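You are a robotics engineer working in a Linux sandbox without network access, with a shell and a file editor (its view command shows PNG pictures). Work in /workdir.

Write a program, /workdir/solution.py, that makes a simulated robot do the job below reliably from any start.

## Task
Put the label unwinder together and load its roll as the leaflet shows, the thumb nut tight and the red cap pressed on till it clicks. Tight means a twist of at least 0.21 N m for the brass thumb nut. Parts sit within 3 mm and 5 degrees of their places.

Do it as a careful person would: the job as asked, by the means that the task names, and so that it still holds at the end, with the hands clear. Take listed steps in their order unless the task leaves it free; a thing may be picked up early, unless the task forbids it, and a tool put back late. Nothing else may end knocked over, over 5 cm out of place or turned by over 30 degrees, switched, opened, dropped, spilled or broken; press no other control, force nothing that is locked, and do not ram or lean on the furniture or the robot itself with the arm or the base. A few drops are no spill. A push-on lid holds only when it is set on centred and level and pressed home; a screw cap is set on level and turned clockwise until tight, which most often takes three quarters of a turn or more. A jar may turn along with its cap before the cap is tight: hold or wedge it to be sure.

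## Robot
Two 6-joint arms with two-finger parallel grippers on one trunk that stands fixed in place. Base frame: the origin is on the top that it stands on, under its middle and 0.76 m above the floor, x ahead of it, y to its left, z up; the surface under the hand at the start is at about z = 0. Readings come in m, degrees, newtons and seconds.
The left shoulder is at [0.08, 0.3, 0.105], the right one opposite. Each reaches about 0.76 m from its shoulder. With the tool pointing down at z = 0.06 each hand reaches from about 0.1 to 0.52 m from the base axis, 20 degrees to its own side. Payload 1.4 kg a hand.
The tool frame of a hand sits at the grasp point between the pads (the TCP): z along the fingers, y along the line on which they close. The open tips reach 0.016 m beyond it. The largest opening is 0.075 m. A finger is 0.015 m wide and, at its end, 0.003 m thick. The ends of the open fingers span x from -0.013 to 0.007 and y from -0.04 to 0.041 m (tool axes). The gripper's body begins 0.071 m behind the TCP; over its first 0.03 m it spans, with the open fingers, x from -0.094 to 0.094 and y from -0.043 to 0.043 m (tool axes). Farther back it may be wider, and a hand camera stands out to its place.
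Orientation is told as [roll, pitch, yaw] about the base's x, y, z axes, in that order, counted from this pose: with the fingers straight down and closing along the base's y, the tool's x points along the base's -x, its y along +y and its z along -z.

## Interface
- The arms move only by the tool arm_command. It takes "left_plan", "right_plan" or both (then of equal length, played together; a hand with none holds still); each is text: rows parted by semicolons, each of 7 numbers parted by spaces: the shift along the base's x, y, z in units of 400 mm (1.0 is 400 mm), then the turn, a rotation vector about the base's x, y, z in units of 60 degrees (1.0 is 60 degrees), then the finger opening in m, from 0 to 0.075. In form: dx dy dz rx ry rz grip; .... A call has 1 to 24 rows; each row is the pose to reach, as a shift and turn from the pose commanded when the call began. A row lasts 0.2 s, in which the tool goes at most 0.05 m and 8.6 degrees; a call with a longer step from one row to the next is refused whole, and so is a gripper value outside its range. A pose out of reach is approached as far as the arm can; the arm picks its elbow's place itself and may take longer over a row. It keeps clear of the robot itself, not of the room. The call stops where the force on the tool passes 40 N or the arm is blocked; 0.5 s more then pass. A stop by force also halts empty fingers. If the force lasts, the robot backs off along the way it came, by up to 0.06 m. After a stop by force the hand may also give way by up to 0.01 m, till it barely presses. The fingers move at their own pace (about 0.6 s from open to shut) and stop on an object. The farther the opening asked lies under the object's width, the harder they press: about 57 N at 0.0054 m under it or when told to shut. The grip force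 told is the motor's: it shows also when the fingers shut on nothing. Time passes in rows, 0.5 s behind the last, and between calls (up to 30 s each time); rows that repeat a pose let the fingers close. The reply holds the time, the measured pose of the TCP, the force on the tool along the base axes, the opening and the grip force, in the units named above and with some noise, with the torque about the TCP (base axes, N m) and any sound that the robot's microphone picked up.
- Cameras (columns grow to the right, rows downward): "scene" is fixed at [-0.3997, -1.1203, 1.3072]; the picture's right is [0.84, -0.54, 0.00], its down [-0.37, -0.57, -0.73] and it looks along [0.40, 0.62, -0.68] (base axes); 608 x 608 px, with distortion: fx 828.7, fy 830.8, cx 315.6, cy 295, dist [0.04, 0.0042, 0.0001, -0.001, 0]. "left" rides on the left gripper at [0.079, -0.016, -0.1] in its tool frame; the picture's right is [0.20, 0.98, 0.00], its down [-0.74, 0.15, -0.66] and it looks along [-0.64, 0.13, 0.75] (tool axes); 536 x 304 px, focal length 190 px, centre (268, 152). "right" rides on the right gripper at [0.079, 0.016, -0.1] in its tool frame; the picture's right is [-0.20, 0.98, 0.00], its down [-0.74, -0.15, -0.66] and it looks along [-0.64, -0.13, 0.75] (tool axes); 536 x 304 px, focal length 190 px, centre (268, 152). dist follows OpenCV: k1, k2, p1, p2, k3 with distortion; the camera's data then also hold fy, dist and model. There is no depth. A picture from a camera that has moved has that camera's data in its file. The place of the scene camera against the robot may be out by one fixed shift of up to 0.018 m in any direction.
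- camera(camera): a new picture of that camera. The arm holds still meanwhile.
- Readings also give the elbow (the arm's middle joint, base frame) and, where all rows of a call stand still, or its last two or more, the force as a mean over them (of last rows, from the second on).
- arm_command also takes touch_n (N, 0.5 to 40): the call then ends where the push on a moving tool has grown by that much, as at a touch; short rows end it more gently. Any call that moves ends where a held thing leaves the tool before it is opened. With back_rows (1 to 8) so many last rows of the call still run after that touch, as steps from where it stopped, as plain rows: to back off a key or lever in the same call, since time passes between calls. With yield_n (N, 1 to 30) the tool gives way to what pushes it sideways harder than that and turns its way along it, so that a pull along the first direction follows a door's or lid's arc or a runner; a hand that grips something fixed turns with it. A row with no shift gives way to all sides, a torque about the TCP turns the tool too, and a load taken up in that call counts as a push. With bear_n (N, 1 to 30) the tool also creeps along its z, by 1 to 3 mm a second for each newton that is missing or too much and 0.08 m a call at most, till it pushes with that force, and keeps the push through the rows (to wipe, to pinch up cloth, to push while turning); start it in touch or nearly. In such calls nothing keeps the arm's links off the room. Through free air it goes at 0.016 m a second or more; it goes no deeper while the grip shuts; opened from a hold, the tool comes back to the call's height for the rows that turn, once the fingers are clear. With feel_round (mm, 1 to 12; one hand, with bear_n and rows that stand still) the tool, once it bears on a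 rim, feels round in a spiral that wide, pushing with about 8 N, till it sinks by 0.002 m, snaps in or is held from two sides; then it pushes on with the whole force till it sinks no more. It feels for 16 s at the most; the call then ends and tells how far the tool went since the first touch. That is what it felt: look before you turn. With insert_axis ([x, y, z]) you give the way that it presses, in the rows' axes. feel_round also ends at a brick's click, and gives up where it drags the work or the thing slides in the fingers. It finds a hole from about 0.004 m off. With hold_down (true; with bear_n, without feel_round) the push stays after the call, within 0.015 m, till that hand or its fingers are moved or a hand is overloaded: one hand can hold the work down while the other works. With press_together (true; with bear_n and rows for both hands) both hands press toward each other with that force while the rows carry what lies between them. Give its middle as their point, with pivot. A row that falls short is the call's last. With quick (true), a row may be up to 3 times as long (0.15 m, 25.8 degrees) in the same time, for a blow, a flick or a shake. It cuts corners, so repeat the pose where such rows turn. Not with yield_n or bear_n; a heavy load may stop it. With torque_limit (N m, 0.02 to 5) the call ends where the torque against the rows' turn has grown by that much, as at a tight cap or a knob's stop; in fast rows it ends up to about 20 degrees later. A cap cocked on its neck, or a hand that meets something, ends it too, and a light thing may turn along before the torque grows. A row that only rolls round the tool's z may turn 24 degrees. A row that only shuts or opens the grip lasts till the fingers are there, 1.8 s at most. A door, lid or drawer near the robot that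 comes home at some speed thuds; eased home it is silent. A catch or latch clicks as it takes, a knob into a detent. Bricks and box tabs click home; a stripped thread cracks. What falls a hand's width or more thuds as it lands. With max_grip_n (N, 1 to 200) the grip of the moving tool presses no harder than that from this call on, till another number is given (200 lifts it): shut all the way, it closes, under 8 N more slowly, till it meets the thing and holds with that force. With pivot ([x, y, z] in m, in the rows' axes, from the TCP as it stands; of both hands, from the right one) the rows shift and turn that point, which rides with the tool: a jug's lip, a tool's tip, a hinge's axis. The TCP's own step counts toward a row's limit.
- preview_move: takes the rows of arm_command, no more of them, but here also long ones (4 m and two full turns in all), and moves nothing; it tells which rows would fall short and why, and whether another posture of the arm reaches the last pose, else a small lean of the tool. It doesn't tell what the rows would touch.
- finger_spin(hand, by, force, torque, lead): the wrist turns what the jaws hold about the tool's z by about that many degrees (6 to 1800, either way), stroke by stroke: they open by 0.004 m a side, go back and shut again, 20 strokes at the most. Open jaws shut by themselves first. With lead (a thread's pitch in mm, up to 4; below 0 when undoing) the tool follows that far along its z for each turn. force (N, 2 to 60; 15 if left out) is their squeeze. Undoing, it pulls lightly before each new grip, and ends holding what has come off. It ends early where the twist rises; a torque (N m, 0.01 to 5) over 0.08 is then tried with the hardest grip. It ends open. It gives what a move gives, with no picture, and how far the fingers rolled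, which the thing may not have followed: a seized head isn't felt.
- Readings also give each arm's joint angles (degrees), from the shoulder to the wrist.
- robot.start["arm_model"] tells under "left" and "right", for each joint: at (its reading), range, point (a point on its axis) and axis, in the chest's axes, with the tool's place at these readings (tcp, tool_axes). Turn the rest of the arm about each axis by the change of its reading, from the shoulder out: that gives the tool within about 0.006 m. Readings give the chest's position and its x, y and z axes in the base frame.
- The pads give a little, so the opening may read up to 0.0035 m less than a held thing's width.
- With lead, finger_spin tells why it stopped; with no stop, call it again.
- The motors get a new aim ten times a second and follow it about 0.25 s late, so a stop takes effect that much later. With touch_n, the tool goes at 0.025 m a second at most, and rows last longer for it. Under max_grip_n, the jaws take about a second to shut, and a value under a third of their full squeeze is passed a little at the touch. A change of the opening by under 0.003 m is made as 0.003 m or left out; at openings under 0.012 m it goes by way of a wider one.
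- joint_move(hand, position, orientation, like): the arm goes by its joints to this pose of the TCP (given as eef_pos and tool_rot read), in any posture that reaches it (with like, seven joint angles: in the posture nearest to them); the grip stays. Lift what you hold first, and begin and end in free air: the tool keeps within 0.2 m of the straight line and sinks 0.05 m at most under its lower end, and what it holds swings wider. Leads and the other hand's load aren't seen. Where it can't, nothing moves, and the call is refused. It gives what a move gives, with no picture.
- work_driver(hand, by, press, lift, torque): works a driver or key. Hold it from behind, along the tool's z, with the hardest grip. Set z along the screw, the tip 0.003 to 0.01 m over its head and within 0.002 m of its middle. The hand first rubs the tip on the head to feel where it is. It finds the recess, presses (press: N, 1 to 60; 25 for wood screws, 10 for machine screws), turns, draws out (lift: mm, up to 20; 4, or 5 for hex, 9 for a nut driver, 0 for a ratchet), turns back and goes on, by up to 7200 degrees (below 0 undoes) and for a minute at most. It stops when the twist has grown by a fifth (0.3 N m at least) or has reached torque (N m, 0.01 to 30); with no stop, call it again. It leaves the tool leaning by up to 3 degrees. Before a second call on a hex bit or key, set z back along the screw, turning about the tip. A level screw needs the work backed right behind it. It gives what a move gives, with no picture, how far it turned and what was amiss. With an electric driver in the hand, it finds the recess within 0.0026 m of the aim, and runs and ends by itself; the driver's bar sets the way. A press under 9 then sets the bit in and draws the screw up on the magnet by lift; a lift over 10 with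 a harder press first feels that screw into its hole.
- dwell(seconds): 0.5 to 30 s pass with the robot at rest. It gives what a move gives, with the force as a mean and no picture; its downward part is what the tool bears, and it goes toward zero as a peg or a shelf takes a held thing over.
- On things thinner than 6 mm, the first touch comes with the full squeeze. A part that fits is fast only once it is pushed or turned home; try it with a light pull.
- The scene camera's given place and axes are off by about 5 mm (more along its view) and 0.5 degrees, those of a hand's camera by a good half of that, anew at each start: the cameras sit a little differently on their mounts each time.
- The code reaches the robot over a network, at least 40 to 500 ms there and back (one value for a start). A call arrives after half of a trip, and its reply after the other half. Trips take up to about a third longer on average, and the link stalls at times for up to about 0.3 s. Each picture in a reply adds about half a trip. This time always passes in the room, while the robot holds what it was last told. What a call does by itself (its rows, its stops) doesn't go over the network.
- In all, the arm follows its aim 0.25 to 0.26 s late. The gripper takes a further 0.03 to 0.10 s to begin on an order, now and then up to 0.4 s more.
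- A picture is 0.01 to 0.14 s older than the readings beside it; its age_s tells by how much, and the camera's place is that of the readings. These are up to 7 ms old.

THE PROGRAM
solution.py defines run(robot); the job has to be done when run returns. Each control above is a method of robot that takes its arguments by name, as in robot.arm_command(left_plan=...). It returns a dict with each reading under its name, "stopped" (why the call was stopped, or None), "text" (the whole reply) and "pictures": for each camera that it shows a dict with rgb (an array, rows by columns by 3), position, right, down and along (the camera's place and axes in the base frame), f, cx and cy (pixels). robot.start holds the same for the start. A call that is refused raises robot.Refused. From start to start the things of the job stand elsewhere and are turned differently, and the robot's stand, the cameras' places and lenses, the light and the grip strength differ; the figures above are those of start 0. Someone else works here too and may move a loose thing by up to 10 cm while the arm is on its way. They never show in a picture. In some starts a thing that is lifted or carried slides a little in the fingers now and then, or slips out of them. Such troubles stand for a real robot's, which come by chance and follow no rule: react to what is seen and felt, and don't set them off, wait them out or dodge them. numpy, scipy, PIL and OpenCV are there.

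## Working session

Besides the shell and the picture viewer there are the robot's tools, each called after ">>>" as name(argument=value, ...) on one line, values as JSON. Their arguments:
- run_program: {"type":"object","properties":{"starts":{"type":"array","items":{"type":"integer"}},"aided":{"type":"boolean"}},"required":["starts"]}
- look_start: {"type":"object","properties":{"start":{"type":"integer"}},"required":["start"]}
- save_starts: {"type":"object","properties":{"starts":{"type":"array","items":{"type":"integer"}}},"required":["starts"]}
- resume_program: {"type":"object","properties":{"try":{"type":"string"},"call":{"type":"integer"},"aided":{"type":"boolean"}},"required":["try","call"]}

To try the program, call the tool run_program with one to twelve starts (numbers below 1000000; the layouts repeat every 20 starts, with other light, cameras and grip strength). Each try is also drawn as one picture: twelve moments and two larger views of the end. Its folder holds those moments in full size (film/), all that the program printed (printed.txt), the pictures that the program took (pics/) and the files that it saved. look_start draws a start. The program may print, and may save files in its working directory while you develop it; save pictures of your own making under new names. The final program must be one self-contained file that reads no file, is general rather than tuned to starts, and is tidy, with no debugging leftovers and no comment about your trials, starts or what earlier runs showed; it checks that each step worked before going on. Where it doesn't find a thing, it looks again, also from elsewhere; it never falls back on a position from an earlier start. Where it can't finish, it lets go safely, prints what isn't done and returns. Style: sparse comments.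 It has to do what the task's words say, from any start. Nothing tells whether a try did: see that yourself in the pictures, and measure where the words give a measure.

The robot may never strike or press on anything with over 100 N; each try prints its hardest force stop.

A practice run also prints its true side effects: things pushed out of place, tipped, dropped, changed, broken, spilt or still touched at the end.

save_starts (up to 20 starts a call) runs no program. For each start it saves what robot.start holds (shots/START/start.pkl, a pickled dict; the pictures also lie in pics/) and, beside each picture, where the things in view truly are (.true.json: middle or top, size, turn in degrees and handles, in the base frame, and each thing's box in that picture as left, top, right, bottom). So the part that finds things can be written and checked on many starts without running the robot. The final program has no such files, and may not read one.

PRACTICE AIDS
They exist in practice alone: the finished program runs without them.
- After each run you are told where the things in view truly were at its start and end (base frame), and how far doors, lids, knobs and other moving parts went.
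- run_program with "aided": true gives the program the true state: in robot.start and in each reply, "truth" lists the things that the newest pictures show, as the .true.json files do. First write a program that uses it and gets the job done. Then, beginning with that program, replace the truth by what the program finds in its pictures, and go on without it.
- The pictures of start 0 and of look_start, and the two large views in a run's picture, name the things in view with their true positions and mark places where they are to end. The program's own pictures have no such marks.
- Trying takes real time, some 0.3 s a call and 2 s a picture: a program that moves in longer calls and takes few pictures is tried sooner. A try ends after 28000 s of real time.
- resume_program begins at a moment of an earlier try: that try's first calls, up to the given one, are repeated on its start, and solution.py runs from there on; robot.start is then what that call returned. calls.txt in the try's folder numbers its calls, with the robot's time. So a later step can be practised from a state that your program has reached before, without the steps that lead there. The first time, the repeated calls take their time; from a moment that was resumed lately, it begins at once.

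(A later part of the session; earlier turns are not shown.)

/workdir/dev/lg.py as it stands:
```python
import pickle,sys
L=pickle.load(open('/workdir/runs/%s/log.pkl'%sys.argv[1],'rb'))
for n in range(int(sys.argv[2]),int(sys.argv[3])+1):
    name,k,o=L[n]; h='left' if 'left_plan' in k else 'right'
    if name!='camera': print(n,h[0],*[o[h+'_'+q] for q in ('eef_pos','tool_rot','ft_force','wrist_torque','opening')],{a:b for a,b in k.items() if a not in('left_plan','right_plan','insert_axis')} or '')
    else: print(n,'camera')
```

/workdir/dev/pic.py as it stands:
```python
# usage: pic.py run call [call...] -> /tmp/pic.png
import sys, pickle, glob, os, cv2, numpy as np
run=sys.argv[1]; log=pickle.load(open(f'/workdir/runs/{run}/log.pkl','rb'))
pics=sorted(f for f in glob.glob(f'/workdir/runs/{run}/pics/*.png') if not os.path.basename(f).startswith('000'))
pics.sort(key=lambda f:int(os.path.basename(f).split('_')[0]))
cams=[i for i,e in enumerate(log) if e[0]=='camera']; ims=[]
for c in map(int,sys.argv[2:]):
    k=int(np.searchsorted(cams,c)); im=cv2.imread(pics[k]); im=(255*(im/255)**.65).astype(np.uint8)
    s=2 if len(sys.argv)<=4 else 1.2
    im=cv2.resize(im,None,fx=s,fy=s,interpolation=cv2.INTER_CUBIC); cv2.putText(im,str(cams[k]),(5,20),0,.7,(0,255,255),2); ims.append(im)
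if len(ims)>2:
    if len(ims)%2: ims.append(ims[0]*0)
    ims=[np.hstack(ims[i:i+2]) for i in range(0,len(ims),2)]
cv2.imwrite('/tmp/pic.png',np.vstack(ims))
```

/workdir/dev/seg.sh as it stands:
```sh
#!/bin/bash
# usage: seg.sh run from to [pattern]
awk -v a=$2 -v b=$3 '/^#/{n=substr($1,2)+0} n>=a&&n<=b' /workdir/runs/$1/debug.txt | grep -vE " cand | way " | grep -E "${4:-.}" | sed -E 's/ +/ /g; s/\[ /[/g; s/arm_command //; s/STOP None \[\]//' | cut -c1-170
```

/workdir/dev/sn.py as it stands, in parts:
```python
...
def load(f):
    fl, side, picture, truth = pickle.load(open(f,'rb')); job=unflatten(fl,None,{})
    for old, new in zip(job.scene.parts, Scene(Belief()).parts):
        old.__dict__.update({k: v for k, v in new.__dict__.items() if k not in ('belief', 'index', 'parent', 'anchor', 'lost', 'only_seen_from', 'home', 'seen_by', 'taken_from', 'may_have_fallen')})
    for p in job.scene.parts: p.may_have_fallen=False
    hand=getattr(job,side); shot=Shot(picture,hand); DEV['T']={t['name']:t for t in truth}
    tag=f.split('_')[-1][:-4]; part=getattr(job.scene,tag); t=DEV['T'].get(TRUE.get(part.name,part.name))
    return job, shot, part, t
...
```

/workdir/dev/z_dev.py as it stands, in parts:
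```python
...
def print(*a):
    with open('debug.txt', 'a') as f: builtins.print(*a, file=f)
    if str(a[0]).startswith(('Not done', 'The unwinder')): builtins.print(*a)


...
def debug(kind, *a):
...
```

```bash
cd /workdir/dev; cp ../solution.py /tmp/sol028.py; mkdir -p old/v9; cp a_core.py b_vision.py c_find.py d_hand.py e_job.py f_run.py z_dev.py old/v9/; ./rec.sh 028 170
```

```text
== 028_start20
== 028_start21
      2 Setback: the fingers did not close on the thumb nut.
#312  stopped in row 10 (right hand): the force on the tool passed its limit at 40 N (the readings are from after the stop); the commanded pose is now the measured one ['
      4 Setback: the fingers did not close on the thumb nut.
== 028_start28
== 028_start30
== 028_start32
== 028_start33
Setback: the brake collar is not where it was.
== 028_start35
      7 Setback: the blue hub flange did not go on.
== 028_start37
== 028_start42
== 028_start44
== 028_start47
Setback: the orange top flange is not where it was.
Setback: the thumb nut did not go on.
#506  stopped in row 5 (right hand): the force on the tool passed its limit at 60 N (the readings are from after the stop); the commanded pose is now the measured one ['s
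== 028_start59
Setback: the thumb nut slipped out of the fingers.
#254 examine thumb nut 1.67 [ 230. -456.6 15. ] [ 0.04 -0.04 1. ] true None
#262 examine thumb nut 1.37 [ 230.6 -459.2 18.1] [ 0.01 -0.02 -1. ] true None
#268 turn right -34.0 47.9 [0.16 0.06 0. ] -75.0
#278  stopped in row 2 (right hand): the force on the tool passed its limit at 44 N (the readings are from after the stop); the commanded pose is now the measured one ['s
Setback: the right arm was stopped.
#283 examine thumb nut 1.67 [ 231.4 -457.6 10.9] [ 0.08 -0.07 0.99] true None
#291 examine thumb nut 1.42 [ 231.2 -458.7 14.7] [ 0.06 -0.02 -1. ] true None
#297 turn right -34.0 47.9 [0.16 0.06 0. ] -75.0
#305  stopped in row 3 (right hand): the force on the tool passed its limit at 40 N (the readings are from after the stop); the commanded pose is now the measured one ['s
Setback: the right arm was stopped.
#310 examine thumb nut 1.70 [ 231.8 -456.4 14.5] [ 0.05 -0.07 1. ] true None
#318 examine thumb nut 1.44 [ 232.1 -458.6 15.8] [ 0.06 0.02 -1. ] true None
#324 turn right -34.0 47.9 [0.18 0.06 0. ] -75.0
#328  stopped in row 11 (right hand): the force on the tool passed its limit at 40 N (the readings are from after the stop); the commanded pose is now the measured one ['
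Setback: the right arm was stopped.
#332 examine thumb nut 1.72 [ 231.1 -457.2 17.4] [ 0.08 -0.09 0.99] true None
#340 examine thumb nut 1.48 [ 232.4 -459.1 15.5] [-0.02 -0.02 -1. ] true None
#346 turn right -34.0 47.9 [0.16 0.06 0. ] -75.0
#354  stopped in row 3 (right hand): the force on the tool passed its limit at 43 N (the readings are from after the stop); the commanded pose is now the measured one ['s
Setback: the right arm was stopped.
#359 examine thumb nut 1.67 [ 231.3 -457.6 15.6] [ 0.06 -0.06 1. ] true None
#367 examine thumb nut 1.39 [ 232.2 -459. 11.5] [0.16 0. 0.99] true None
Setback: the fingers did not get down round the thumb nut.
```

```bash
cd /workdir/dev; grep -n "CHECKPOINT" ../runs/028_start21/debug.txt; ./seg.sh 028_start21 245 450 "thumb nut|Setback|max_grip|grasp|plan|limit" | cut -c1-150 | head -60
```

```text
108:CHECKPOINT brake 78
189:CHECKPOINT hub 162
229:CHECKPOINT label 197
267:CHECKPOINT top 240
495:CHECKPOINT thumb 555
526:CHECKPOINT guide 592
560:CHECKPOINT red 624
#245 track thumb nut OK sup 0.91 sh 0.77 su 1.0 re 2.5 [323.6 -359.1 4.2] true None None
#247 track thumb nut OK sup 0.82 sh 0.77 su 0.6 re 2.5 [323.6 -359.2 4.1] true None None
#252 track thumb nut OK sup 0.92 sh 0.77 su 1.1 re 2.5 [323.5 -359.2 4.1] true None None
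#252 grasp miss (tool) [-1.2 0.8 -1. ] [-0.1 -0.2 0. ] F [1.6 0.6 3.4]
#253 {'max_grip_n': 30} t 438.5 F [0.2, -0.3, 1.0] M [0.01, 0.02, 0.0] op 0.0282 26.3 
#254 track thumb nut OK sup 0.84 sh 0.77 su 0.8 re 0.0 [323.8 -358.9 3.6] true None None inhand [-0.3 -0.1 18.5] [-0.3 0.2]
#254 held thumb nut [-0.3 -0.1 18.5] dx [0.3 -0.1 -0.3] [-0.3 0.2 0. ] op 0.0282 26.3 F [0.2 -0.3 1. ]
#256 track thumb nut OK sup 0.82 sh 0.77 su 1.2 re 0.0 [320.7 -358.5 57.3] true None None inhand [-0.5 -0.2 18.8] [-0.6 0.5]
#256 held thumb nut [-0.5 -0.2 18.8] dx [0.5 -0.2 -0.6] [-0.6 0.5 -0. ] op 0.0282 26.6 F [0.3 0.6 -2. ]
#259 track thumb nut OK sup 0.74 sh 0.77 su 0.7 re 0.0 [239. 12.8 132.9] true None None inhand [-0.6 -0.3 18.8] [-0.5 0.6]
#259 aim thumb nut [2. 0.7 25.9] tilt [-0.1 -0.1] F [-1.7 -3.5 -2. ] op 0.0282
#261 track thumb nut OK sup 0.71 sh 0.77 su 0.1 re 0.0 [236.7 11.1 116.8] true None None inhand [-0.6 -0.2 18.8] [-0.5 0.7]
#261 aim thumb nut [-0.2 -1. 9.8] tilt [0.4 1. ] F [0.7 1.8 -0.4] op 0.0282
#263 track thumb nut OK sup 0.74 sh 0.77 su 0.1 re 0.0 [236.8 11.8 114.7] true None None inhand [-0.7 -0.2 18.8] [-0.5 0.7]
#263 aim thumb nut [-0.2 -0.2 7.7] tilt [0. 0.] F [-1.5 -2.3 -1.9] op 0.0282
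#267 track thumb nut OK sup 0.83 sh 0.77 su 0.4 re 0.0 [235.9 12.5 96.7] true None None inhand [-0.7 -0.3 18.8] [-0.5 0.6]
#267 low thumb nut [-1. 0.5 -0.3] tilt [-0.1 -0.5] F [1.4 4.1 1.2] op 0.0282
#270 peg thumb nut OK sup 0.96 sh 0.77 su 2.0 re 2.0 [236.3 11.3 97.2] true None None
#270 height thumb nut 97.2
#279 {'max_grip_n': 25} t 479.4 F [-1.4, -0.8, 1.2] M [0.04, 0.0, 0.04] op 0.031 21.6 
Setback: the fingers did not close on the thumb nut.
#284 peg thumb nut OK sup 0.94 sh 0.67 su 1.7 re 2.0 [236.4 11.9 96.8] true None None
#284 height thumb nut 96.8
#293 {'max_grip_n': 25} t 504.5 F [0.0, 0.0, -0.4] M [0.01, 0.02, 0.0] op 0.031 22.2 
Setback: the fingers did not close on the thumb nut.
#299 peg thumb nut OK sup 0.90 sh 0.67 su 0.7 re 2.0 [236.7 12.2 96.5] true None None
#299 height thumb nut 96.49
#311 {'max_grip_n': 25} t 533.9 F [-0.1, -0.5, -0.2] M [0.01, -0.03, -0.01] op 0.0275 21.5 
#312 {'torque_limit': 0.15} t 538.1 F [-0.2, 1.9, 1.9] M [-0.03, -0.09, 0.0] op 0.0278 22.0 STOP stopped in row 10 (right hand): the force on the tool
#317 {'max_grip_n': 200} t 545.3 F [0.7, 0.9, -0.2] M [-0.04, -0.01, 0.06] op 0.0298 56.4 STOP None ['stops so far: 1, the hardest at 40 N']
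#364 {'max_grip_n': 25} t 614.9 F [-0.8, -0.6, -0.9] M [0.03, 0.0, -0.02] op 0.031 21.2 STOP None ['stops so far: 1, the hardest at 40 N']
Setback: the fingers did not close on the thumb nut.
#369 peg thumb nut OK sup 0.91 sh 0.67 su 0.8 re 2.0 [236.9 11.9 96. ] true None None
#369 height thumb nut 96.02
#380 {'max_grip_n': 25} t 641.0 F [0.3, 1.1, 0.1] M [-0.02, 0.02, 0.03] op 0.031 22.5 STOP None ['stops so far: 1, the hardest at 40 N']
Setback: the fingers did not close on the thumb nut.
#385 peg thumb nut OK sup 0.89 sh 0.67 su 1.2 re 2.0 [237. 11.8 96. ] true None None
#385 height thumb nut 96.03
#395 {'max_grip_n': 25} t 666.3 F [0.7, 0.3, -0.5] M [-0.02, -0.03, -0.03] op 0.0278 20.5 STOP None ['stops so far: 1, the hardest at 40 N']
#396 {'torque_limit': 0.15} t 676.7 F [-0.7, -3.4, 1.1] M [0.0, -0.03, 0.07] op 0.0278 21.2 STOP None ['stops so far: 1, the hardest at 40 N']
#404 {'max_grip_n': 25} t 692.4 F [0.3, 0.5, -0.1] M [-0.03, 0.01, 0.02] op 0.0278 21.4 STOP None ['stops so far: 1, the hardest at 40 N']
#405 {'torque_limit': 0.15} t 699.4 F [3.5, 2.1, 2.9] M [-0.14, 0.1, 0.05] op 0.0278 21.9 STOP None ['stops so far: 1, the hardest at 40 N']
#412 {'max_grip_n': 25} t 713.9 F [-0.7, 0.3, 0.1] M [0.03, 0.01, 0.03] op 0.0278 22.0 STOP None ['stops so far: 1, the hardest at 40 N']
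#413 {'torque_limit': 0.15} t 722.8 F [2.6, 1.2, 2.6] M [-0.01, -0.08, 0.07] op 0.0278 22.2 STOP None ['stops so far: 1, the hardest at 40 N']
#421 {'max_grip_n': 25} t 738.4 F [0.0, -0.8, 0.4] M [0.14, -0.08, 0.02] op 0.0278 22.5 STOP None ['stops so far: 1, the hardest at 40 N']
#422 {'torque_limit': 0.15} t 747.4 F [2.5, 1.3, 3.5] M [0.05, -0.01, 0.09] op 0.0278 21.8 STOP None ['stops so far: 1, the hardest at 40 N']
#430 {'max_grip_n': 25} t 763.3 F [-0.1, 1.3, -0.1] M [-0.08, 0.09, 0.0] op 0.0278 21.6 STOP None ['stops so far: 1, the hardest at 40 N']
#431 {'torque_limit': 0.15} t 771.8 F [-2.1, -0.3, 1.2] M [0.09, -0.02, 0.07] op 0.0278 21.6 STOP None ['stops so far: 1, the hardest at 40 N']
#439 {'max_grip_n': 25} t 787.4 F [-0.7, 0.0, 0.0] M [-0.02, -0.03, 0.01] op 0.0278 22.0 STOP None ['stops so far: 1, the hardest at 40 N']
#440 {'torque_limit': 0.15} t 796.3 F [1.7, 0.6, 3.6] M [-0.07, 0.03, -0.01] op 0.0278 21.7 STOP None ['stops so far: 1, the hardest at 40 N']
#448 {'max_grip_n': 25} t 812.0 F [-0.3, -0.4, 0.1] M [0.02, -0.05, 0.01] op 0.0278 21.7 STOP None ['stops so far: 1, the hardest at 40 N']
#449 {'torque_limit': 0.15} t 820.8 F [2.3, 0.3, 2.5] M [0.03, 0.04, 0.07] op 0.0278 21.9 STOP None ['stops so far: 1, the hardest at 40 N']
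```

```bash
cd /workdir/dev; grep -n "CHECKPOINT" ../runs/028_start35/debug.txt | head -3; ./seg.sh 028_start35 100 400 " aim | low | held |Setback|bear_n|plan|limit" | cut -c1-165 | head -64
```

```text
110:CHECKPOINT brake 77
373:CHECKPOINT hub 337
412:CHECKPOINT label 368
#105 plan blue hub flange ('left', 15)
#126 held blue hub flange [4.6 -0.2 22.3] dx [-0. -0.2 0.1] [0.1 -0.1 0. ] op 0.0228 27.8 F [-1. 0.5 3.4]
#128 held blue hub flange [4.6 -0.2 22.3] dx [-0. -0.2 0.1] [0.1 -0.1 0. ] op 0.0224 28.1 F [-0.2 0.1 -1.4]
#131 aim blue hub flange [-2. -0.6 25.2] tilt [0.1 0.3] F [0.9 -3.1 1.5] op 0.022
#133 aim blue hub flange [-0.5 -0.4 10.6] tilt [-0.2 -0.5] F [0.1 -1.8 0.2] op 0.022
#135 aim blue hub flange [-0.3 -0.2 5.3] tilt [-0.1 -0.4] F [1.8 -3.6 1.1] op 0.022
#146 {'bear_n': 5, 'insert_axis': [0.049, -0.09, -0.995], 'feel_round': 4} t 215.6 F [0.8, 2.9, 4.7] M [0.02, 0.05, -0.04] op 0.022 27.8 STOP None ['the left tool we
#147 {'bear_n': 1, 'insert_axis': [0.049, -0.089, -0.995]} t 218.6 F [0.0, 2.5, 1.2] M [0.01, 0.02, -0.01] op 0.022 27.9 
#148 low blue hub flange [-1.3 -0.2 16.9] tilt [-1.3 0.5] F [0. 2.5 1.2] op 0.022
#150 {'bear_n': 5, 'insert_axis': [0.049, -0.089, -0.995], 'feel_round': 6} t 237.0 F [-1.4, 1.4, 5.1] M [0.03, -0.13, 0.04] op 0.0224 28.4 STOP None ['the left tool
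#151 {'bear_n': 1, 'insert_axis': [0.052, -0.09, -0.995]} t 240.1 F [-0.5, 2.1, 2.5] M [0.03, -0.06, 0.02] op 0.0224 29.2 
#152 low blue hub flange [1. 0.8 15.9] tilt [-1.1 2.1] F [-0.5 2.1 2.5] op 0.0224
Setback: the blue hub flange did not go on.
#156 aim blue hub flange [-0.9 -0. 25.2] tilt [0.5 -0.2] F [-0.9 3.6 -2.3] op 0.0224
#158 aim blue hub flange [0.6 0.4 7.5] tilt [0.2 -0.8] F [0.7 -6. 1. ] op 0.0224
#160 aim blue hub flange [0.1 0.8 7.6] tilt [0.1 0.2] F [1.6 -5.6 1.5] op 0.0224
#162 aim blue hub flange [0.4 0.3 5.3] tilt [0.1 0.1] F [0. 3.6 -2.4] op 0.0224
#173 {'bear_n': 5, 'insert_axis': [0.05, -0.091, -0.995], 'feel_round': 4} t 278.2 F [0.6, 1.0, 6.7] M [-0.01, 0.05, 0.01] op 0.0224 28.7 STOP None ['the left tool w
#174 {'bear_n': 1, 'insert_axis': [0.051, -0.091, -0.995]} t 281.2 F [-0.1, 1.1, 1.9] M [0.02, 0.02, -0.02] op 0.0224 29.1 
#175 low blue hub flange [1. -0.4 11.9] tilt [-0.2 1. ] F [-0.1 1.1 1.9] op 0.0224
#177 {'bear_n': 5, 'insert_axis': [0.051, -0.091, -0.995], 'feel_round': 6} t 299.7 F [-0.4, -1.2, 7.1] M [0.13, 0.02, 0.03] op 0.0224 28.5 STOP None ['the left tool
#178 {'bear_n': 1, 'insert_axis': [0.053, -0.09, -0.995]} t 302.7 F [-0.2, -0.7, 1.8] M [0.07, -0.02, -0.03] op 0.0224 28.5 
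#179 low blue hub flange [0.3 -0.1 10.7] tilt [-1.1 2.7] F [-0.2 -0.7 1.8] op 0.0224
Setback: the blue hub flange did not go on.
#183 aim blue hub flange [-1.9 1.3 25.5] tilt [0.7 0.1] F [-1.1 3.5 -3. ] op 0.0224
#185 aim blue hub flange [0.8 -0.4 8.4] tilt [0. -0.4] F [0.5 0.3 -0.7] op 0.0224
#187 aim blue hub flange [0.8 0.2 6.8] tilt [-0.2 -0.1] F [0.3 -4.4 1.2] op 0.0224
#189 aim blue hub flange [0.9 -0. 3.6] tilt [-0.1 -0. ] F [0.6 -0.9 0.9] op 0.0224
#191 aim blue hub flange [0.7 -0.1 3.7] tilt [-0.1 0.1] F [1.3 -2.3 0.6] op 0.0224
#193 aim blue hub flange [0.8 -0.1 3.7] tilt [-0.1 0.1] F [0.5 -1.2 -0.2] op 0.0224
#206 {'bear_n': 5, 'insert_axis': [0.042, -0.079, -0.996], 'feel_round': 4} t 347.7 F [0.1, -0.4, 5.9] M [0.17, 0.01, 0.02] op 0.0224 28.6 STOP None ['the left tool 
#207 {'bear_n': 1, 'insert_axis': [0.044, -0.079, -0.996]} t 350.7 F [0.1, 2.1, 4.8] M [0.08, -0.06, 0.02] op 0.0224 28.3 
#208 low blue hub flange [-0.9 -0.7 10. ] tilt [-1.8 2.9] F [0.1 2.1 4.8] op 0.0224
#210 {'bear_n': 5, 'insert_axis': [0.044, -0.079, -0.996], 'feel_round': 6} t 369.4 F [-0.5, 0.9, 4.7] M [0.07, -0.06, -0.04] op 0.0224 28.7 STOP None ['the left too
#211 {'bear_n': 1, 'insert_axis': [0.047, -0.079, -0.996]} t 372.4 F [-0.6, -0.1, 2.3] M [0.06, -0.13, 0.0] op 0.0224 29.0 
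#212 low blue hub flange [1.2 0.6 10.1] tilt [-2.1 5.4] F [-0.6 -0.1 2.3] op 0.0224
Setback: the blue hub flange did not go on.
#216 aim blue hub flange [-0. 1.3 25.9] tilt [0.1 -0.3] F [-1. 4.5 -2.4] op 0.0224
#218 aim blue hub flange [-0.3 -0.5 11.8] tilt [0.3 -0.2] F [1.2 -4.6 3.2] op 0.0224
#220 aim blue hub flange [-0.2 -0.4 11.6] tilt [0. 0.9] F [0.3 -1.5 2.5] op 0.0224
#222 {'bear_n': 5, 'insert_axis': [0.042, -0.081, -0.996], 'feel_round': 4} t 399.4 F [0.4, -0.1, 6.0] M [0.04, -0.05, 0.03] op 0.0224 28.0 STOP None ['the left tool
#223 {'bear_n': 1, 'insert_axis': [0.046, -0.08, -0.996]} t 402.4 F [0.8, 1.3, 4.5] M [0.01, -0.07, 0.02] op 0.0224 28.4 
#224 low blue hub flange [-2.1 -1. 89.9] tilt [-2. 4.7] F [0.8 1.3 4.5] op 0.0224
#226 {'bear_n': 5, 'insert_axis': [0.046, -0.08, -0.996], 'feel_round': 6} t 421.1 F [-1.4, 1.4, 4.9] M [-0.01, 0.02, 0.02] op 0.0224 28.9 STOP None ['the left tool 
#227 {'bear_n': 1, 'insert_axis': [0.049, -0.081, -0.995]} t 424.1 F [-1.1, 1.6, 2.7] M [-0.04, 0.0, -0.04] op 0.0224 28.1 
#228 low blue hub flange [1.9 4.4 89.9] tilt [0.5 4.8] F [-1.1 1.6 2.7] op 0.0224
Setback: the blue hub flange did not go on.
#232 aim blue hub flange [5.2 1.8 24.7] tilt [-0.1 0.5] F [-0.6 2.1 -0.7] op 0.0224
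#234 aim blue hub flange [1.2 -1.1 13.4] tilt [-0.1 0.3] F [0.7 -4.5 2.3] op 0.0224
#236 aim blue hub flange [-0.8 -1. 6.8] tilt [-0.2 0.2] F [-0.2 3.1 -2.8] op 0.0224
#238 aim blue hub flange [-0.8 -0.9 3.6] tilt [-0. 0.1] F [-0.2 -1. -0.7] op 0.0224
#240 aim blue hub flange [-0.7 -0.7 3.7] tilt [-0. 0.1] F [-0.1 -1.9 0.1] op 0.0224
#242 aim blue hub flange [-0.9 -0.7 3.6] tilt [-0. 0.2] F [0.4 -0.9 -0.9] op 0.0224
#247 {'bear_n': 5, 'insert_axis': [0.05, -0.103, -0.993], 'feel_round': 4} t 466.6 F [0.4, 0.9, 5.7] M [0.1, -0.02, -0.01] op 0.0224 28.2 STOP None ['the left tool w
#248 {'bear_n': 1, 'insert_axis': [0.049, -0.103, -0.994]} t 469.6 F [-0.6, 1.2, 2.1] M [0.0, 0.0, -0.04] op 0.0224 28.4 
#249 low blue hub flange [0.3 -1.1 11.4] tilt [0.2 -0.8] F [-0.6 1.2 2.1] op 0.0224
#251 {'bear_n': 5, 'insert_axis': [0.049, -0.103, -0.994], 'feel_round': 6} t 488.2 F [-1.4, 2.1, 5.7] M [0.13, 0.0, 0.07] op 0.0224 28.4 STOP None ['the left tool w
#252 {'bear_n': 1, 'insert_axis': [0.05, -0.103, -0.993]} t 491.2 F [-1.0, 0.8, 2.6] M [0.08, 0.04, 0.05] op 0.0224 27.9 
#253 low blue hub flange [0.3 -0.7 11. ] tilt [0.1 0.3] F [-1. 0.8 2.6] op 0.0224
Setback: the blue hub flange did not go on.
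#257 aim blue hub flange [1.7 -0. 23.5] tilt [0.1 -0.5] F [1.5 -5.2 1.2] op 0.0224
#259 aim blue hub flange [1.4 -0.1 11.2] tilt [-0.2 -0.2] F [0.9 -5. 2.7] op 0.0224
#261 aim blue hub flange [0.1 0.2 6.9] tilt [0.1 -0. ] F [0.4 -1.1 1.2] op 0.0224
#273 {'bear_n': 5, 'insert_axis': [0.051, -0.104, -0.993], 'feel_round': 4} t 527.4 F [-0.2, -0.5, 6.6] M [0.13, 0.09, 0.02] op 0.0224 28.3 STOP None ['the left tool
```

```bash
cd /workdir/dev; ./seg.sh 028_start35 270 340 " low |Setback|height|peg" | cut -c1-125; python3 lg.py 028_start35 135 147;  python3 lg.py 028_start35 322 336; python3 - <<'E'
import pickle
L=pickle.load(open('/workdir/runs/028_start35/log.pkl','rb'))
for n in (145,146,172,205): print(n,[l for l in L[n][2]['text'].split('\n') if not l.startswith(('chest','right_f','right_w','right_o','left_f','left_w','left_o'))])
E
python3 pic.py 028_start35 148 179
```

```text
#275 low blue hub flange [-1.1 -1.2 10.3] tilt [-0.9 2.9] F [0.2 1. 2.5] op 0.0224
#279 low blue hub flange [-3. -0.6 10.4] tilt [-3. 6.1] F [2.6 -1.5 1.8] op 0.0224
Setback: the blue hub flange did not go on.
#304 low blue hub flange [0.4 -1.3 11.1] tilt [-0.1 0.7] F [0.7 -0.8 1.9] op 0.0224
#308 low blue hub flange [2.4 0.4 10. ] tilt [1.1 3.6] F [-1.5 0.9 1.4] op 0.0224
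Setback: the blue hub flange did not go on.
#334 low blue hub flange [0.8 0.4 -0.5] tilt [-0.2 0.5] F [0.1 -0.8 -0.2] op 0.0224
#337 peg blue hub flange OK sup 0.93 sh 0.74 su 1.1 re 2.0 [177.4 -120.1 25.5] true None None
#337 height blue hub flange 25.54
135 camera
136 l [0.1799, -0.1438, 0.1342] [1.9, -20.6, -77.7] [0.6, -1.0, 1.1] [0.01, 0.02, 0.0] 0.022 
137 l [0.1805, -0.1431, 0.1309] [1.9, -21.1, -77.7] [0.0, 0.5, 0.3] [-0.02, 0.0, 0.01] 0.022 
138 l [0.1798, -0.1431, 0.1189] [1.9, -20.8, -77.7] [0.5, -1.6, -0.3] [0.04, -0.06, 0.0] 0.022 
139 l [0.1803, -0.1431, 0.1105] [1.9, -20.6, -77.7] [-0.7, 2.5, -1.1] [-0.01, 0.01, 0.07] 0.022 
140 l [0.1798, -0.1431, 0.1022] [1.9, -20.6, -77.7] [0.3, -1.5, -0.1] [-0.02, -0.04, 0.02] 0.022 
141 l [0.1798, -0.1432, 0.0943] [1.9, -20.5, -77.7] [0.6, -1.6, 0.9] [0.03, 0.0, 0.01] 0.022 
142 l [0.1797, -0.1432, 0.0873] [1.9, -20.6, -77.7] [-0.2, -2.3, -0.3] [0.03, 0.01, 0.02] 0.022 
143 l [0.1796, -0.143, 0.0807] [1.9, -20.6, -77.7] [-0.7, -2.1, -0.6] [-0.02, -0.06, 0.01] 0.022 
144 l [0.1798, -0.1432, 0.0748] [1.9, -20.7, -77.7] [0.5, 0.7, 0.2] [0.01, -0.03, 0.03] 0.022 
145 l [0.1797, -0.1432, 0.0729] [1.9, -20.9, -77.7] [1.4, -1.0, 5.3] [0.02, -0.02, -0.02] 0.022 
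146 l [0.1769, -0.1438, 0.0723] [2.7, -21.7, -77.3] [0.8, 2.9, 4.7] [0.02, 0.05, -0.04] 0.022 {'bear_n': 5, 'feel_round': 4}
147 l [0.1769, -0.144, 0.0726] [2.7, -21.6, -77.7] [0.0, 2.5, 1.2] [0.01, 0.02, -0.01] 0.022 {'bear_n': 1}
322 l [0.1783, -0.1445, 0.136] [2.2, -22.5, -78.1] [-0.7, 0.7, 0.0] [0.05, 0.01, -0.03] 0.0224 
323 l [0.1794, -0.1443, 0.1283] [2.2, -22.4, -78.0] [1.3, -1.8, 0.6] [0.0, -0.04, 0.0] 0.0224 
324 l [0.1793, -0.1445, 0.1218] [2.3, -22.6, -78.0] [0.7, -1.1, 0.0] [-0.01, 0.0, 0.0] 0.0224 
325 l [0.1803, -0.1441, 0.1152] [2.3, -22.7, -77.9] [0.9, -2.5, 0.4] [0.04, -0.01, 0.0] 0.0224 
326 l [0.1796, -0.1444, 0.1076] [2.3, -22.6, -78.0] [0.9, -0.9, -1.0] [0.03, 0.02, 0.0] 0.0224 
327 l [0.1803, -0.1441, 0.1] [2.3, -22.7, -77.9] [1.1, -4.7, 1.3] [0.08, 0.0, 0.03] 0.0224 
328 l [0.1792, -0.1444, 0.0923] [2.3, -22.6, -78.0] [1.1, -1.3, -0.3] [-0.01, -0.03, -0.01] 0.0224 
329 l [0.1794, -0.1443, 0.0856] [2.3, -22.7, -78.0] [0.3, -0.4, 0.7] [-0.01, 0.0, -0.03] 0.0224 
330 l [0.1792, -0.1445, 0.0789] [2.3, -22.8, -78.0] [0.2, 1.3, -0.4] [0.03, -0.01, 0.0] 0.0224 
331 l [0.1786, -0.1444, 0.0717] [2.3, -22.9, -78.0] [0.6, -0.9, 2.0] [0.06, 0.0, 0.01] 0.0224 
332 l [0.1796, -0.1442, 0.0696] [2.3, -23.0, -78.0] [-1.1, -0.7, 0.3] [0.0, -0.01, -0.01] 0.0224 
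333 l [0.1794, -0.1443, 0.0676] [2.3, -23.0, -78.0] [0.1, -0.8, -0.2] [0.06, -0.03, 0.01] 0.0224 
334 camera
335 l [0.1793, -0.1446, 0.0671] [2.2, -23.1, -77.9] [0.2, -1.3, 0.0] [0.02, 0.01, 0.02] 0.0444 
336 l [0.1787, -0.1432, 0.1579] [2.3, -23.5, -78.1] [-0.8, 2.8, -1.4] [-0.04, -0.03, -0.02] 0.0444 
145 ['t: 198.8', 'left_eef_pos: [0.1797, -0.1432, 0.0729]', 'left_tool_rot: [1.9, -20.9, -77.7]', 'left_joint angles: [75.5, 32.7, 0.0, 74.3, 52.1, 91.1, -2.1]', 'left_elbow: [0.1011, 0.1429, 0.327]', 'right_eef_pos: [0.19, -0.438, 0.1767]', 'right_tool_rot: [2.6, -10.6, -50.5]', 'right_joint angles: [-49.0, -16.7, 0.0, 106.0, 80.1, 87.7, 1.4]', 'right_elbow: [0.023, -0.2579, 0.358]', "left joints allow a turn about the tool's z of: [120.0, -120.0]"]
146 ['t: 215.6', 'left_eef_pos: [0.1769, -0.1438, 0.0723]', 'left_tool_rot: [2.7, -21.7, -77.3]', 'left_mean force: [-0.04, 1.85, 5.81]', 'left_joint angles: [76.2, 31.8, 0.0, 75.9, 50.5, 92.2, -1.1]', 'left_elbow: [0.0981, 0.1449, 0.3292]', 'right_eef_pos: [0.19, -0.438, 0.1766]', 'right_tool_rot: [2.6, -10.6, -50.5]', 'right_mean force: [0.27, -0.56, 0.43]', 'right_joint angles: [-49.0, -16.7, 0.0, 106.0, 80.1, 87.7, 1.4]', 'right_elbow: [0.023, -0.2579, 0.358]', "left joints allow a turn about the tool's z of: [120.0, -120.0]", 'the left tool went since the first touch: [-0.0004, 0.0, -0.0007]']
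172 ['t: 261.2', 'left_eef_pos: [0.1794, -0.1432, 0.0722]', 'left_tool_rot: [1.6, -21.2, -78.1]', 'left_joint angles: [75.4, 32.3, 0.0, 75.1, 51.3, 90.6, -2.5]', 'left_elbow: [0.1009, 0.144, 0.3279]', 'right_eef_pos: [0.19, -0.438, 0.1766]', 'right_tool_rot: [2.6, -10.6, -50.5]', 'right_joint angles: [-49.0, -16.7, 0.0, 106.0, 80.1, 87.7, 1.4]', 'right_elbow: [0.023, -0.2579, 0.358]', "left joints allow a turn about the tool's z of: [120.0, -120.0]"]
205 ['t: 330.9', 'left_eef_pos: [0.1767, -0.1428, 0.0654]', 'left_tool_rot: [-2.8, -20.5, -36.3]', 'left_joint angles: [75.8, 33.4, 0.0, 74.5, 54.2, 100.6, 37.3]', 'left_elbow: [0.1009, 0.1401, 0.3249]', 'right_eef_pos: [0.19, -0.438, 0.1766]', 'right_tool_rot: [2.6, -10.6, -50.5]', 'right_joint angles: [-49.0, -16.7, 0.0, 106.0, 80.1, 87.7, 1.4]', 'right_elbow: [0.023, -0.2579, 0.358]', "left joints allow a turn about the tool's z of: [160.0, -80.0]"]
```

View /workdir/runs/028_start35/film.png

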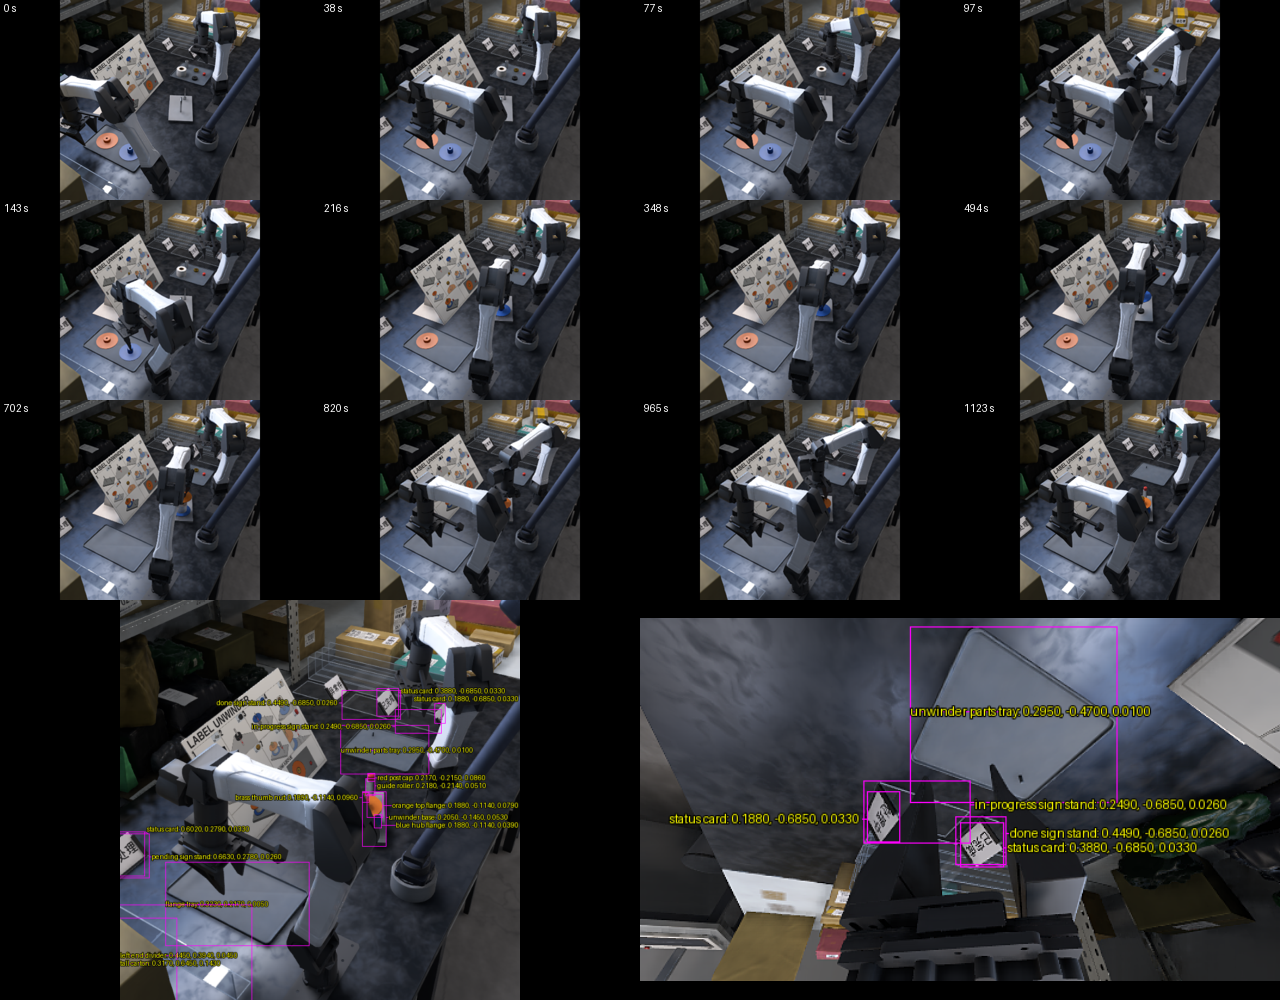

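View /tmp/pic.png

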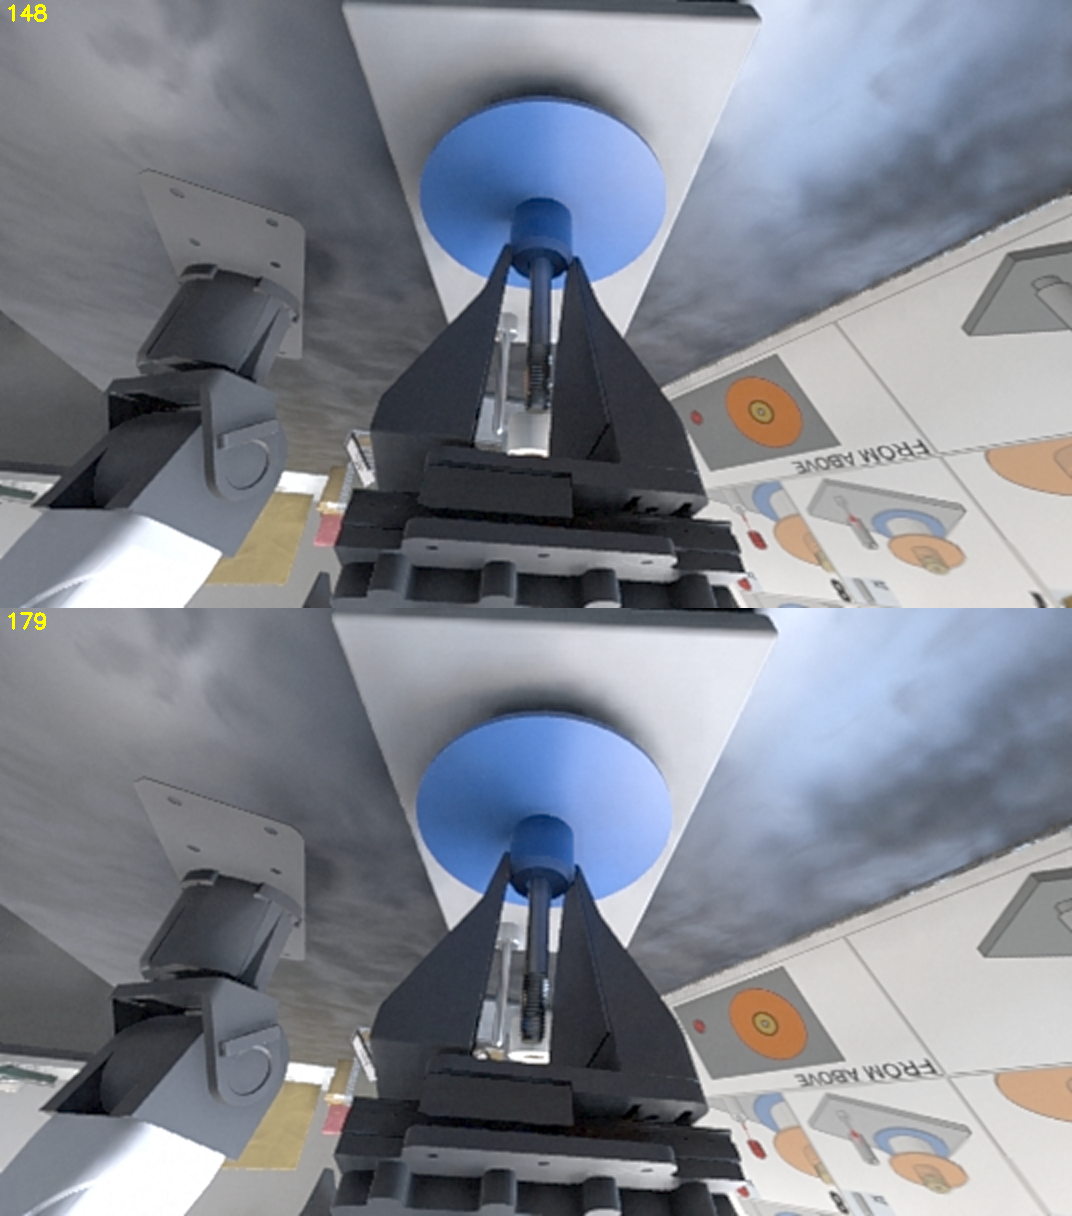

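```bash
cd /workdir; python3 - <<'E'
import glob,re,collections,numpy as np
D=collections.defaultdict(list); N=collections.Counter()
for f in sorted(glob.glob('runs/*/debug.txt')):
    for l in open(f):
        m=re.match(r'#(\d+) low ([a-z ]+) \[(.*?)\]',l)
        if m:
            v=np.array(m[3].split(),float); N[m[2]]+=1
            if v[2]>3 and '028_start35' not in f: D[m[2]].append('%s#%s:%.0f'%(f.split('/')[1].replace('_start','/'),m[1],v[2]))
for k in N: print(k,N[k],D[k])
E
grep -c feel_round runs/028*/debug.txt runs/020*/debug.txt | tr '\n' ' ' | sed 's/runs.//g; s/.debug.txt//g'
```

```text
brake collar 46 []
blue hub flange 64 ['019/4#151:82', '019/4#155:81', '019/4#159:81', '019/4#173:82', '019/4#177:82', '019/4#181:81', '019/4#195:82']
label roll 42 []
orange top flange 42 []
thumb nut 44 ['028/47#280:8', '028/47#284:8', '028/59#405:4']
guide roller 45 []
red cap 45 ['020/36#415:6', '020/36#420:6']
028_start20:1 028_start21:1 028_start28:0 028_start30:0 028_start32:0 028_start33:1 028_start35:14 028_start37:0 028_start42:0 028_start44:0 028_start47:2 028_start59:2 020_start22:0 020_start23:0 020_start24:0 020_start25:0 020_start26:1 020_start27:0 020_start29:0 020_start31:0 020_start34:0 020_start36:2 020_start38:0 020_start39:0 
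```

```bash
cd /workdir/dev; grep -n "CHECKPOINT" ../runs/028_start47/debug.txt | tail -3; ./seg.sh 028_start47 270 300 " aim | low | held |Setback|bear_n|plan|limit" | cut -c1-130; ./seg.sh 028_start47 490 515 " aim | low | held |Setback|bear_n|plan|limit|height|grasp" | cut -c1-130; python3 lg.py 028_start47 496 510
```

```text
409:CHECKPOINT thumb 427
448:CHECKPOINT guide 471
507:CHECKPOINT red 532
#270 aim thumb nut [0.7 0.7 4.2] tilt [-0. -0.2] F [0.4 0.3 1.1] op 0.0276
#272 aim thumb nut [0.3 0.7 4.4] tilt [0. -0.2] F [-0.3 0.8 -0.5] op 0.0276
#274 aim thumb nut [-0.4 1. 4.3] tilt [0. -0.1] F [-0.7 -1.6 -0.3] op 0.0276
#278 {'bear_n': 5, 'insert_axis': [-0.013, 0.047, -0.999], 'feel_round': 4} t 423.1 F [0.1, 0.0, 5.9] M [-0.03, -0.06, -0.02] op 0
#279 {'bear_n': 1, 'insert_axis': [-0.014, 0.048, -0.999]} t 426.2 F [-0.2, 0.8, 4.4] M [-0.04, -0.03, -0.02] op 0.0276 25.5 
#280 low thumb nut [-2.3 -1.6 7.9] tilt [-0.8 0.2] F [-0.2 0.8 4.4] op 0.0276
#282 {'bear_n': 5, 'insert_axis': [-0.014, 0.047, -0.999], 'feel_round': 6} t 445.1 F [-0.9, -0.6, 9.6] M [-0.02, -0.01, -0.01] op
#283 {'bear_n': 1, 'insert_axis': [-0.013, 0.046, -0.999]} t 448.2 F [-1.1, -2.1, 3.6] M [-0.01, 0.0, 0.01] op 0.0276 31.1 
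#284 low thumb nut [-0.3 0.1 8.1] tilt [1.4 1.9] F [-1.1 -2.1 3.6] op 0.0276
Setback: the thumb nut did not go on.
#288 aim thumb nut [2.5 -0.4 25.9] tilt [-0.1 0. ] F [-0.3 1.1 1. ] op 0.0276
#290 aim thumb nut [0.1 0. 11.9] tilt [-0. 0.2] F [1.5 0.3 -0.9] op 0.0276
#292 aim thumb nut [-0.3 -0.2 5.9] tilt [0.1 0.3] F [1.4 3. 0.2] op 0.0276
#297 low thumb nut [0.4 1.6 -0.5] tilt [-0.2 -0.4] F [0. 1. -0.1] op 0.0276
#490 aim red cap [2.4 1.6 23.5] tilt [0.7 1.1] F [-2.1 -1.8 -1.2] op 0.0173
#492 aim red cap [0.7 0. 11.7] tilt [-0.1 0.3] F [1.8 2.2 0.8] op 0.0173
#494 aim red cap [0.7 0. 5.8] tilt [-0.2 0.1] F [1.2 1.6 1.6] op 0.0173
#499 {'bear_n': 1, 'insert_axis': [-0.004, 0.046, -0.999]} t 838.7 F [0.4, -0.8, 2.5] M [-0.02, -0.02, -0.02] op 0.017 30.5 
#500 low red cap [-0. -0.8 2.7] tilt [-0.6 -0.7] F [0.4 -0.8 2.5] op 0.017
#502 {'bear_n': 10, 'insert_axis': [-0.004, 0.046, -0.999]} t 844.0 F [0.2, -0.3, 9.6] M [0.02, 0.02, 0.02] op 0.017 52.0 
#503 {'bear_n': 16, 'insert_axis': [-0.004, 0.046, -0.999]} t 847.2 F [0.4, -0.8, 17.3] M [0.04, -0.07, 0.0] op 0.0168 51.5 
#504 {'bear_n': 22, 'insert_axis': [-0.004, 0.046, -0.999]} t 850.3 F [0.3, -1.7, 20.9] M [0.11, -0.01, -0.05] op 0.0168 52.3 
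#505 {'bear_n': 27, 'insert_axis': [-0.004, 0.047, -0.999]} t 853.4 F [-1.3, -2.8, 27.0] M [0.08, -0.07, -0.04] op 0.0168 51.9 
#506 {'bear_n': 30, 'insert_axis': [-0.004, 0.047, -0.999]} t 854.9 F [0.5, 0.5, 0.7] M [-0.02, 0.01, 0.0] op 0.0168 52.1 STOP sto
#507 {'bear_n': 1, 'insert_axis': [-0.004, 0.047, -0.999]} t 859.6 F [0.2, -1.1, 2.4] M [0.01, -0.01, 0.0] op 0.0168 52.1 STOP Non
#510 height red cap 78.99
496 r [0.2554, -0.0456, 0.1049] [1.9, -4.1, 50.7] [0.9, 2.0, 3.6] [0.06, 0.0, 0.01] 0.0173 
497 r [0.2558, -0.0461, 0.1046] [2.0, -4.2, 50.7] [-0.7, -1.0, 3.6] [0.03, -0.08, -0.01] 0.0173 
498 r [0.2558, -0.0461, 0.1045] [1.9, -4.6, 50.8] [1.0, 0.9, 6.6] [0.06, -0.02, 0.0] 0.017 
499 r [0.2555, -0.0461, 0.1047] [1.9, -4.6, 50.8] [0.4, -0.8, 2.5] [-0.02, -0.02, -0.02] 0.017 {'bear_n': 1}
500 camera
501 r [0.2557, -0.0462, 0.1047] [2.0, -4.7, 50.8] [-0.6, 0.6, 3.2] [0.05, 0.01, 0.02] 0.017 {'max_grip_n': 48}
502 r [0.2552, -0.0464, 0.1041] [2.0, -5.6, 50.8] [0.2, -0.3, 9.6] [0.02, 0.02, 0.02] 0.017 {'bear_n': 10}
503 r [0.2551, -0.0465, 0.1032] [2.0, -6.6, 50.8] [0.4, -0.8, 17.3] [0.04, -0.07, 0.0] 0.0168 {'bear_n': 16}
504 r [0.2544, -0.046, 0.1026] [2.1, -7.3, 50.8] [0.3, -1.7, 20.9] [0.11, -0.01, -0.05] 0.0168 {'bear_n': 22}
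505 r [0.2534, -0.0468, 0.1007] [2.2, -7.8, 50.8] [-1.3, -2.8, 27.0] [0.08, -0.07, -0.04] 0.0168 {'bear_n': 27}
506 r [0.2548, -0.0427, 0.0975] [2.6, -8.9, 50.8] [0.5, 0.5, 0.7] [-0.02, 0.01, 0.0] 0.0168 {'bear_n': 30}
507 r [0.2549, -0.0427, 0.0963] [2.6, -9.0, 50.8] [0.2, -1.1, 2.4] [0.01, -0.01, 0.0] 0.0168 {'bear_n': 1}
508 r [0.2548, -0.0432, 0.0941] [2.5, -8.7, 50.8] [-0.7, 0.0, 0.4] [-0.03, -0.04, 0.0] 0.0389 
509 r [0.2552, -0.0452, 0.1519] [2.5, -8.5, 50.8] [-0.8, -0.7, -0.7] [0.02, -0.03, -0.01] 0.0389 
510 camera
```

```bash
cd /workdir/dev; python3 pic.py 028_start59 256 258 260 262; grep -E "^#262 way" ../runs/028_start59/debug.txt | sort -k3 -r | head -5;  grep -E "^#367 way" ../runs/028_start59/debug.txt | sort -k3 -r | head -4; python3 lg.py 028_start59 269 280; python3 lg.py 028_start59 325 329
```

```text
#262 way 1.29 [ 230.4 -459.     3.9] [0.03 0.   1.  ]
#262 way 1.27 [ 233.1 -457.8    3.6] [-0.04 -0.02  1.  ]
#262 way 1.24 [ 230.7 -456.7    3.7] [-0.01 -0.05  1.  ]
#262 way 1.21 [ 232.7 -460.3    3.9] [-0.01  0.05  1.  ]
#262 way 1.17 [ 230.6 -459.1   26.1] [ 0.01 -0.02 -1.  ]
#367 way 1.39 [ 230.9 -459.     3.6] [0.16 0.   0.99]
#367 way 1.29 [ 232.  -457.7    3.3] [ 0.03 -0.1   1.  ]
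#367 way 1.25 [ 230.3 -458.4    4.2] [ 0.17 -0.04  0.99]
#367 way 1.22 [ 228.5 -459.9    2.9] [0.36 0.07 0.93]
269 r [0.2465, -0.4784, 0.1627] [1.3, -7.9, -72.5] [0.0, 1.5, 0.3] [-0.03, 0.02, -0.01] 0.05 
270 r [0.2384, -0.4737, 0.15] [0.6, -3.4, -85.8] [1.5, -0.8, 0.9] [0.02, 0.01, 0.0] 0.05 
271 camera
272 r [0.2316, -0.4702, 0.0615] [-2.6, 30.0, -86.8] [1.6, 1.7, 7.6] [-0.87, 0.23, 0.2] 0.0498 
273 r [0.2308, -0.4706, 0.061] [-2.4, 30.2, -86.5] [1.9, -0.4, 15.0] [-1.69, 0.44, 0.28] 0.0498 
274 r [0.2311, -0.4712, 0.0603] [-2.6, 30.6, -86.6] [3.4, -0.6, 21.8] [-2.4, 0.63, 0.38] 0.0498 
275 camera
276 r [0.23, -0.4698, 0.0574] [-3.2, 31.6, -86.9] [3.6, -1.3, 29.7] [-3.27, 0.84, 0.38] 0.0498 
277 r [0.2302, -0.47, 0.0564] [-3.2, 31.6, -87.0] [3.3, -1.5, 36.0] [-3.99, 1.05, 0.51] 0.0498 
278 r [0.226, -0.4652, 0.067] [-5.9, 32.1, -88.4] [-0.3, 0.0, 0.9] [0.0, 0.0, 0.02] 0.05 
279 r [0.2333, -0.4705, 0.1342] [-1.7, 12.2, -85.2] [-0.2, -0.8, -1.5] [0.02, 0.0, -0.01] 0.05 
280 r [0.2335, -0.4702, 0.1387] [-1.7, 12.3, -85.2] [0.2, 0.2, 0.3] [-0.01, 0.0, 0.05] 0.05 
325 r [0.2459, -0.4779, 0.1591] [1.2, -8.3, -71.9] [0.7, 0.0, 1.1] [0.0, 0.02, 0.02] 0.0504 
326 r [0.2369, -0.4721, 0.1444] [0.6, -3.4, -85.4] [-0.6, 0.2, 0.7] [-0.02, 0.03, 0.02] 0.0504 
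327 camera
328 r [0.2324, -0.4669, 0.0567] [-2.8, 26.8, -86.4] [-0.4, 0.0, 0.0] [0.0, -0.06, -0.02] 0.0504 
329 r [0.2356, -0.4695, 0.1443] [-1.2, 7.8, -85.7] [1.2, -0.2, 0.2] [-0.02, -0.02, 0.0] 0.0504 
```

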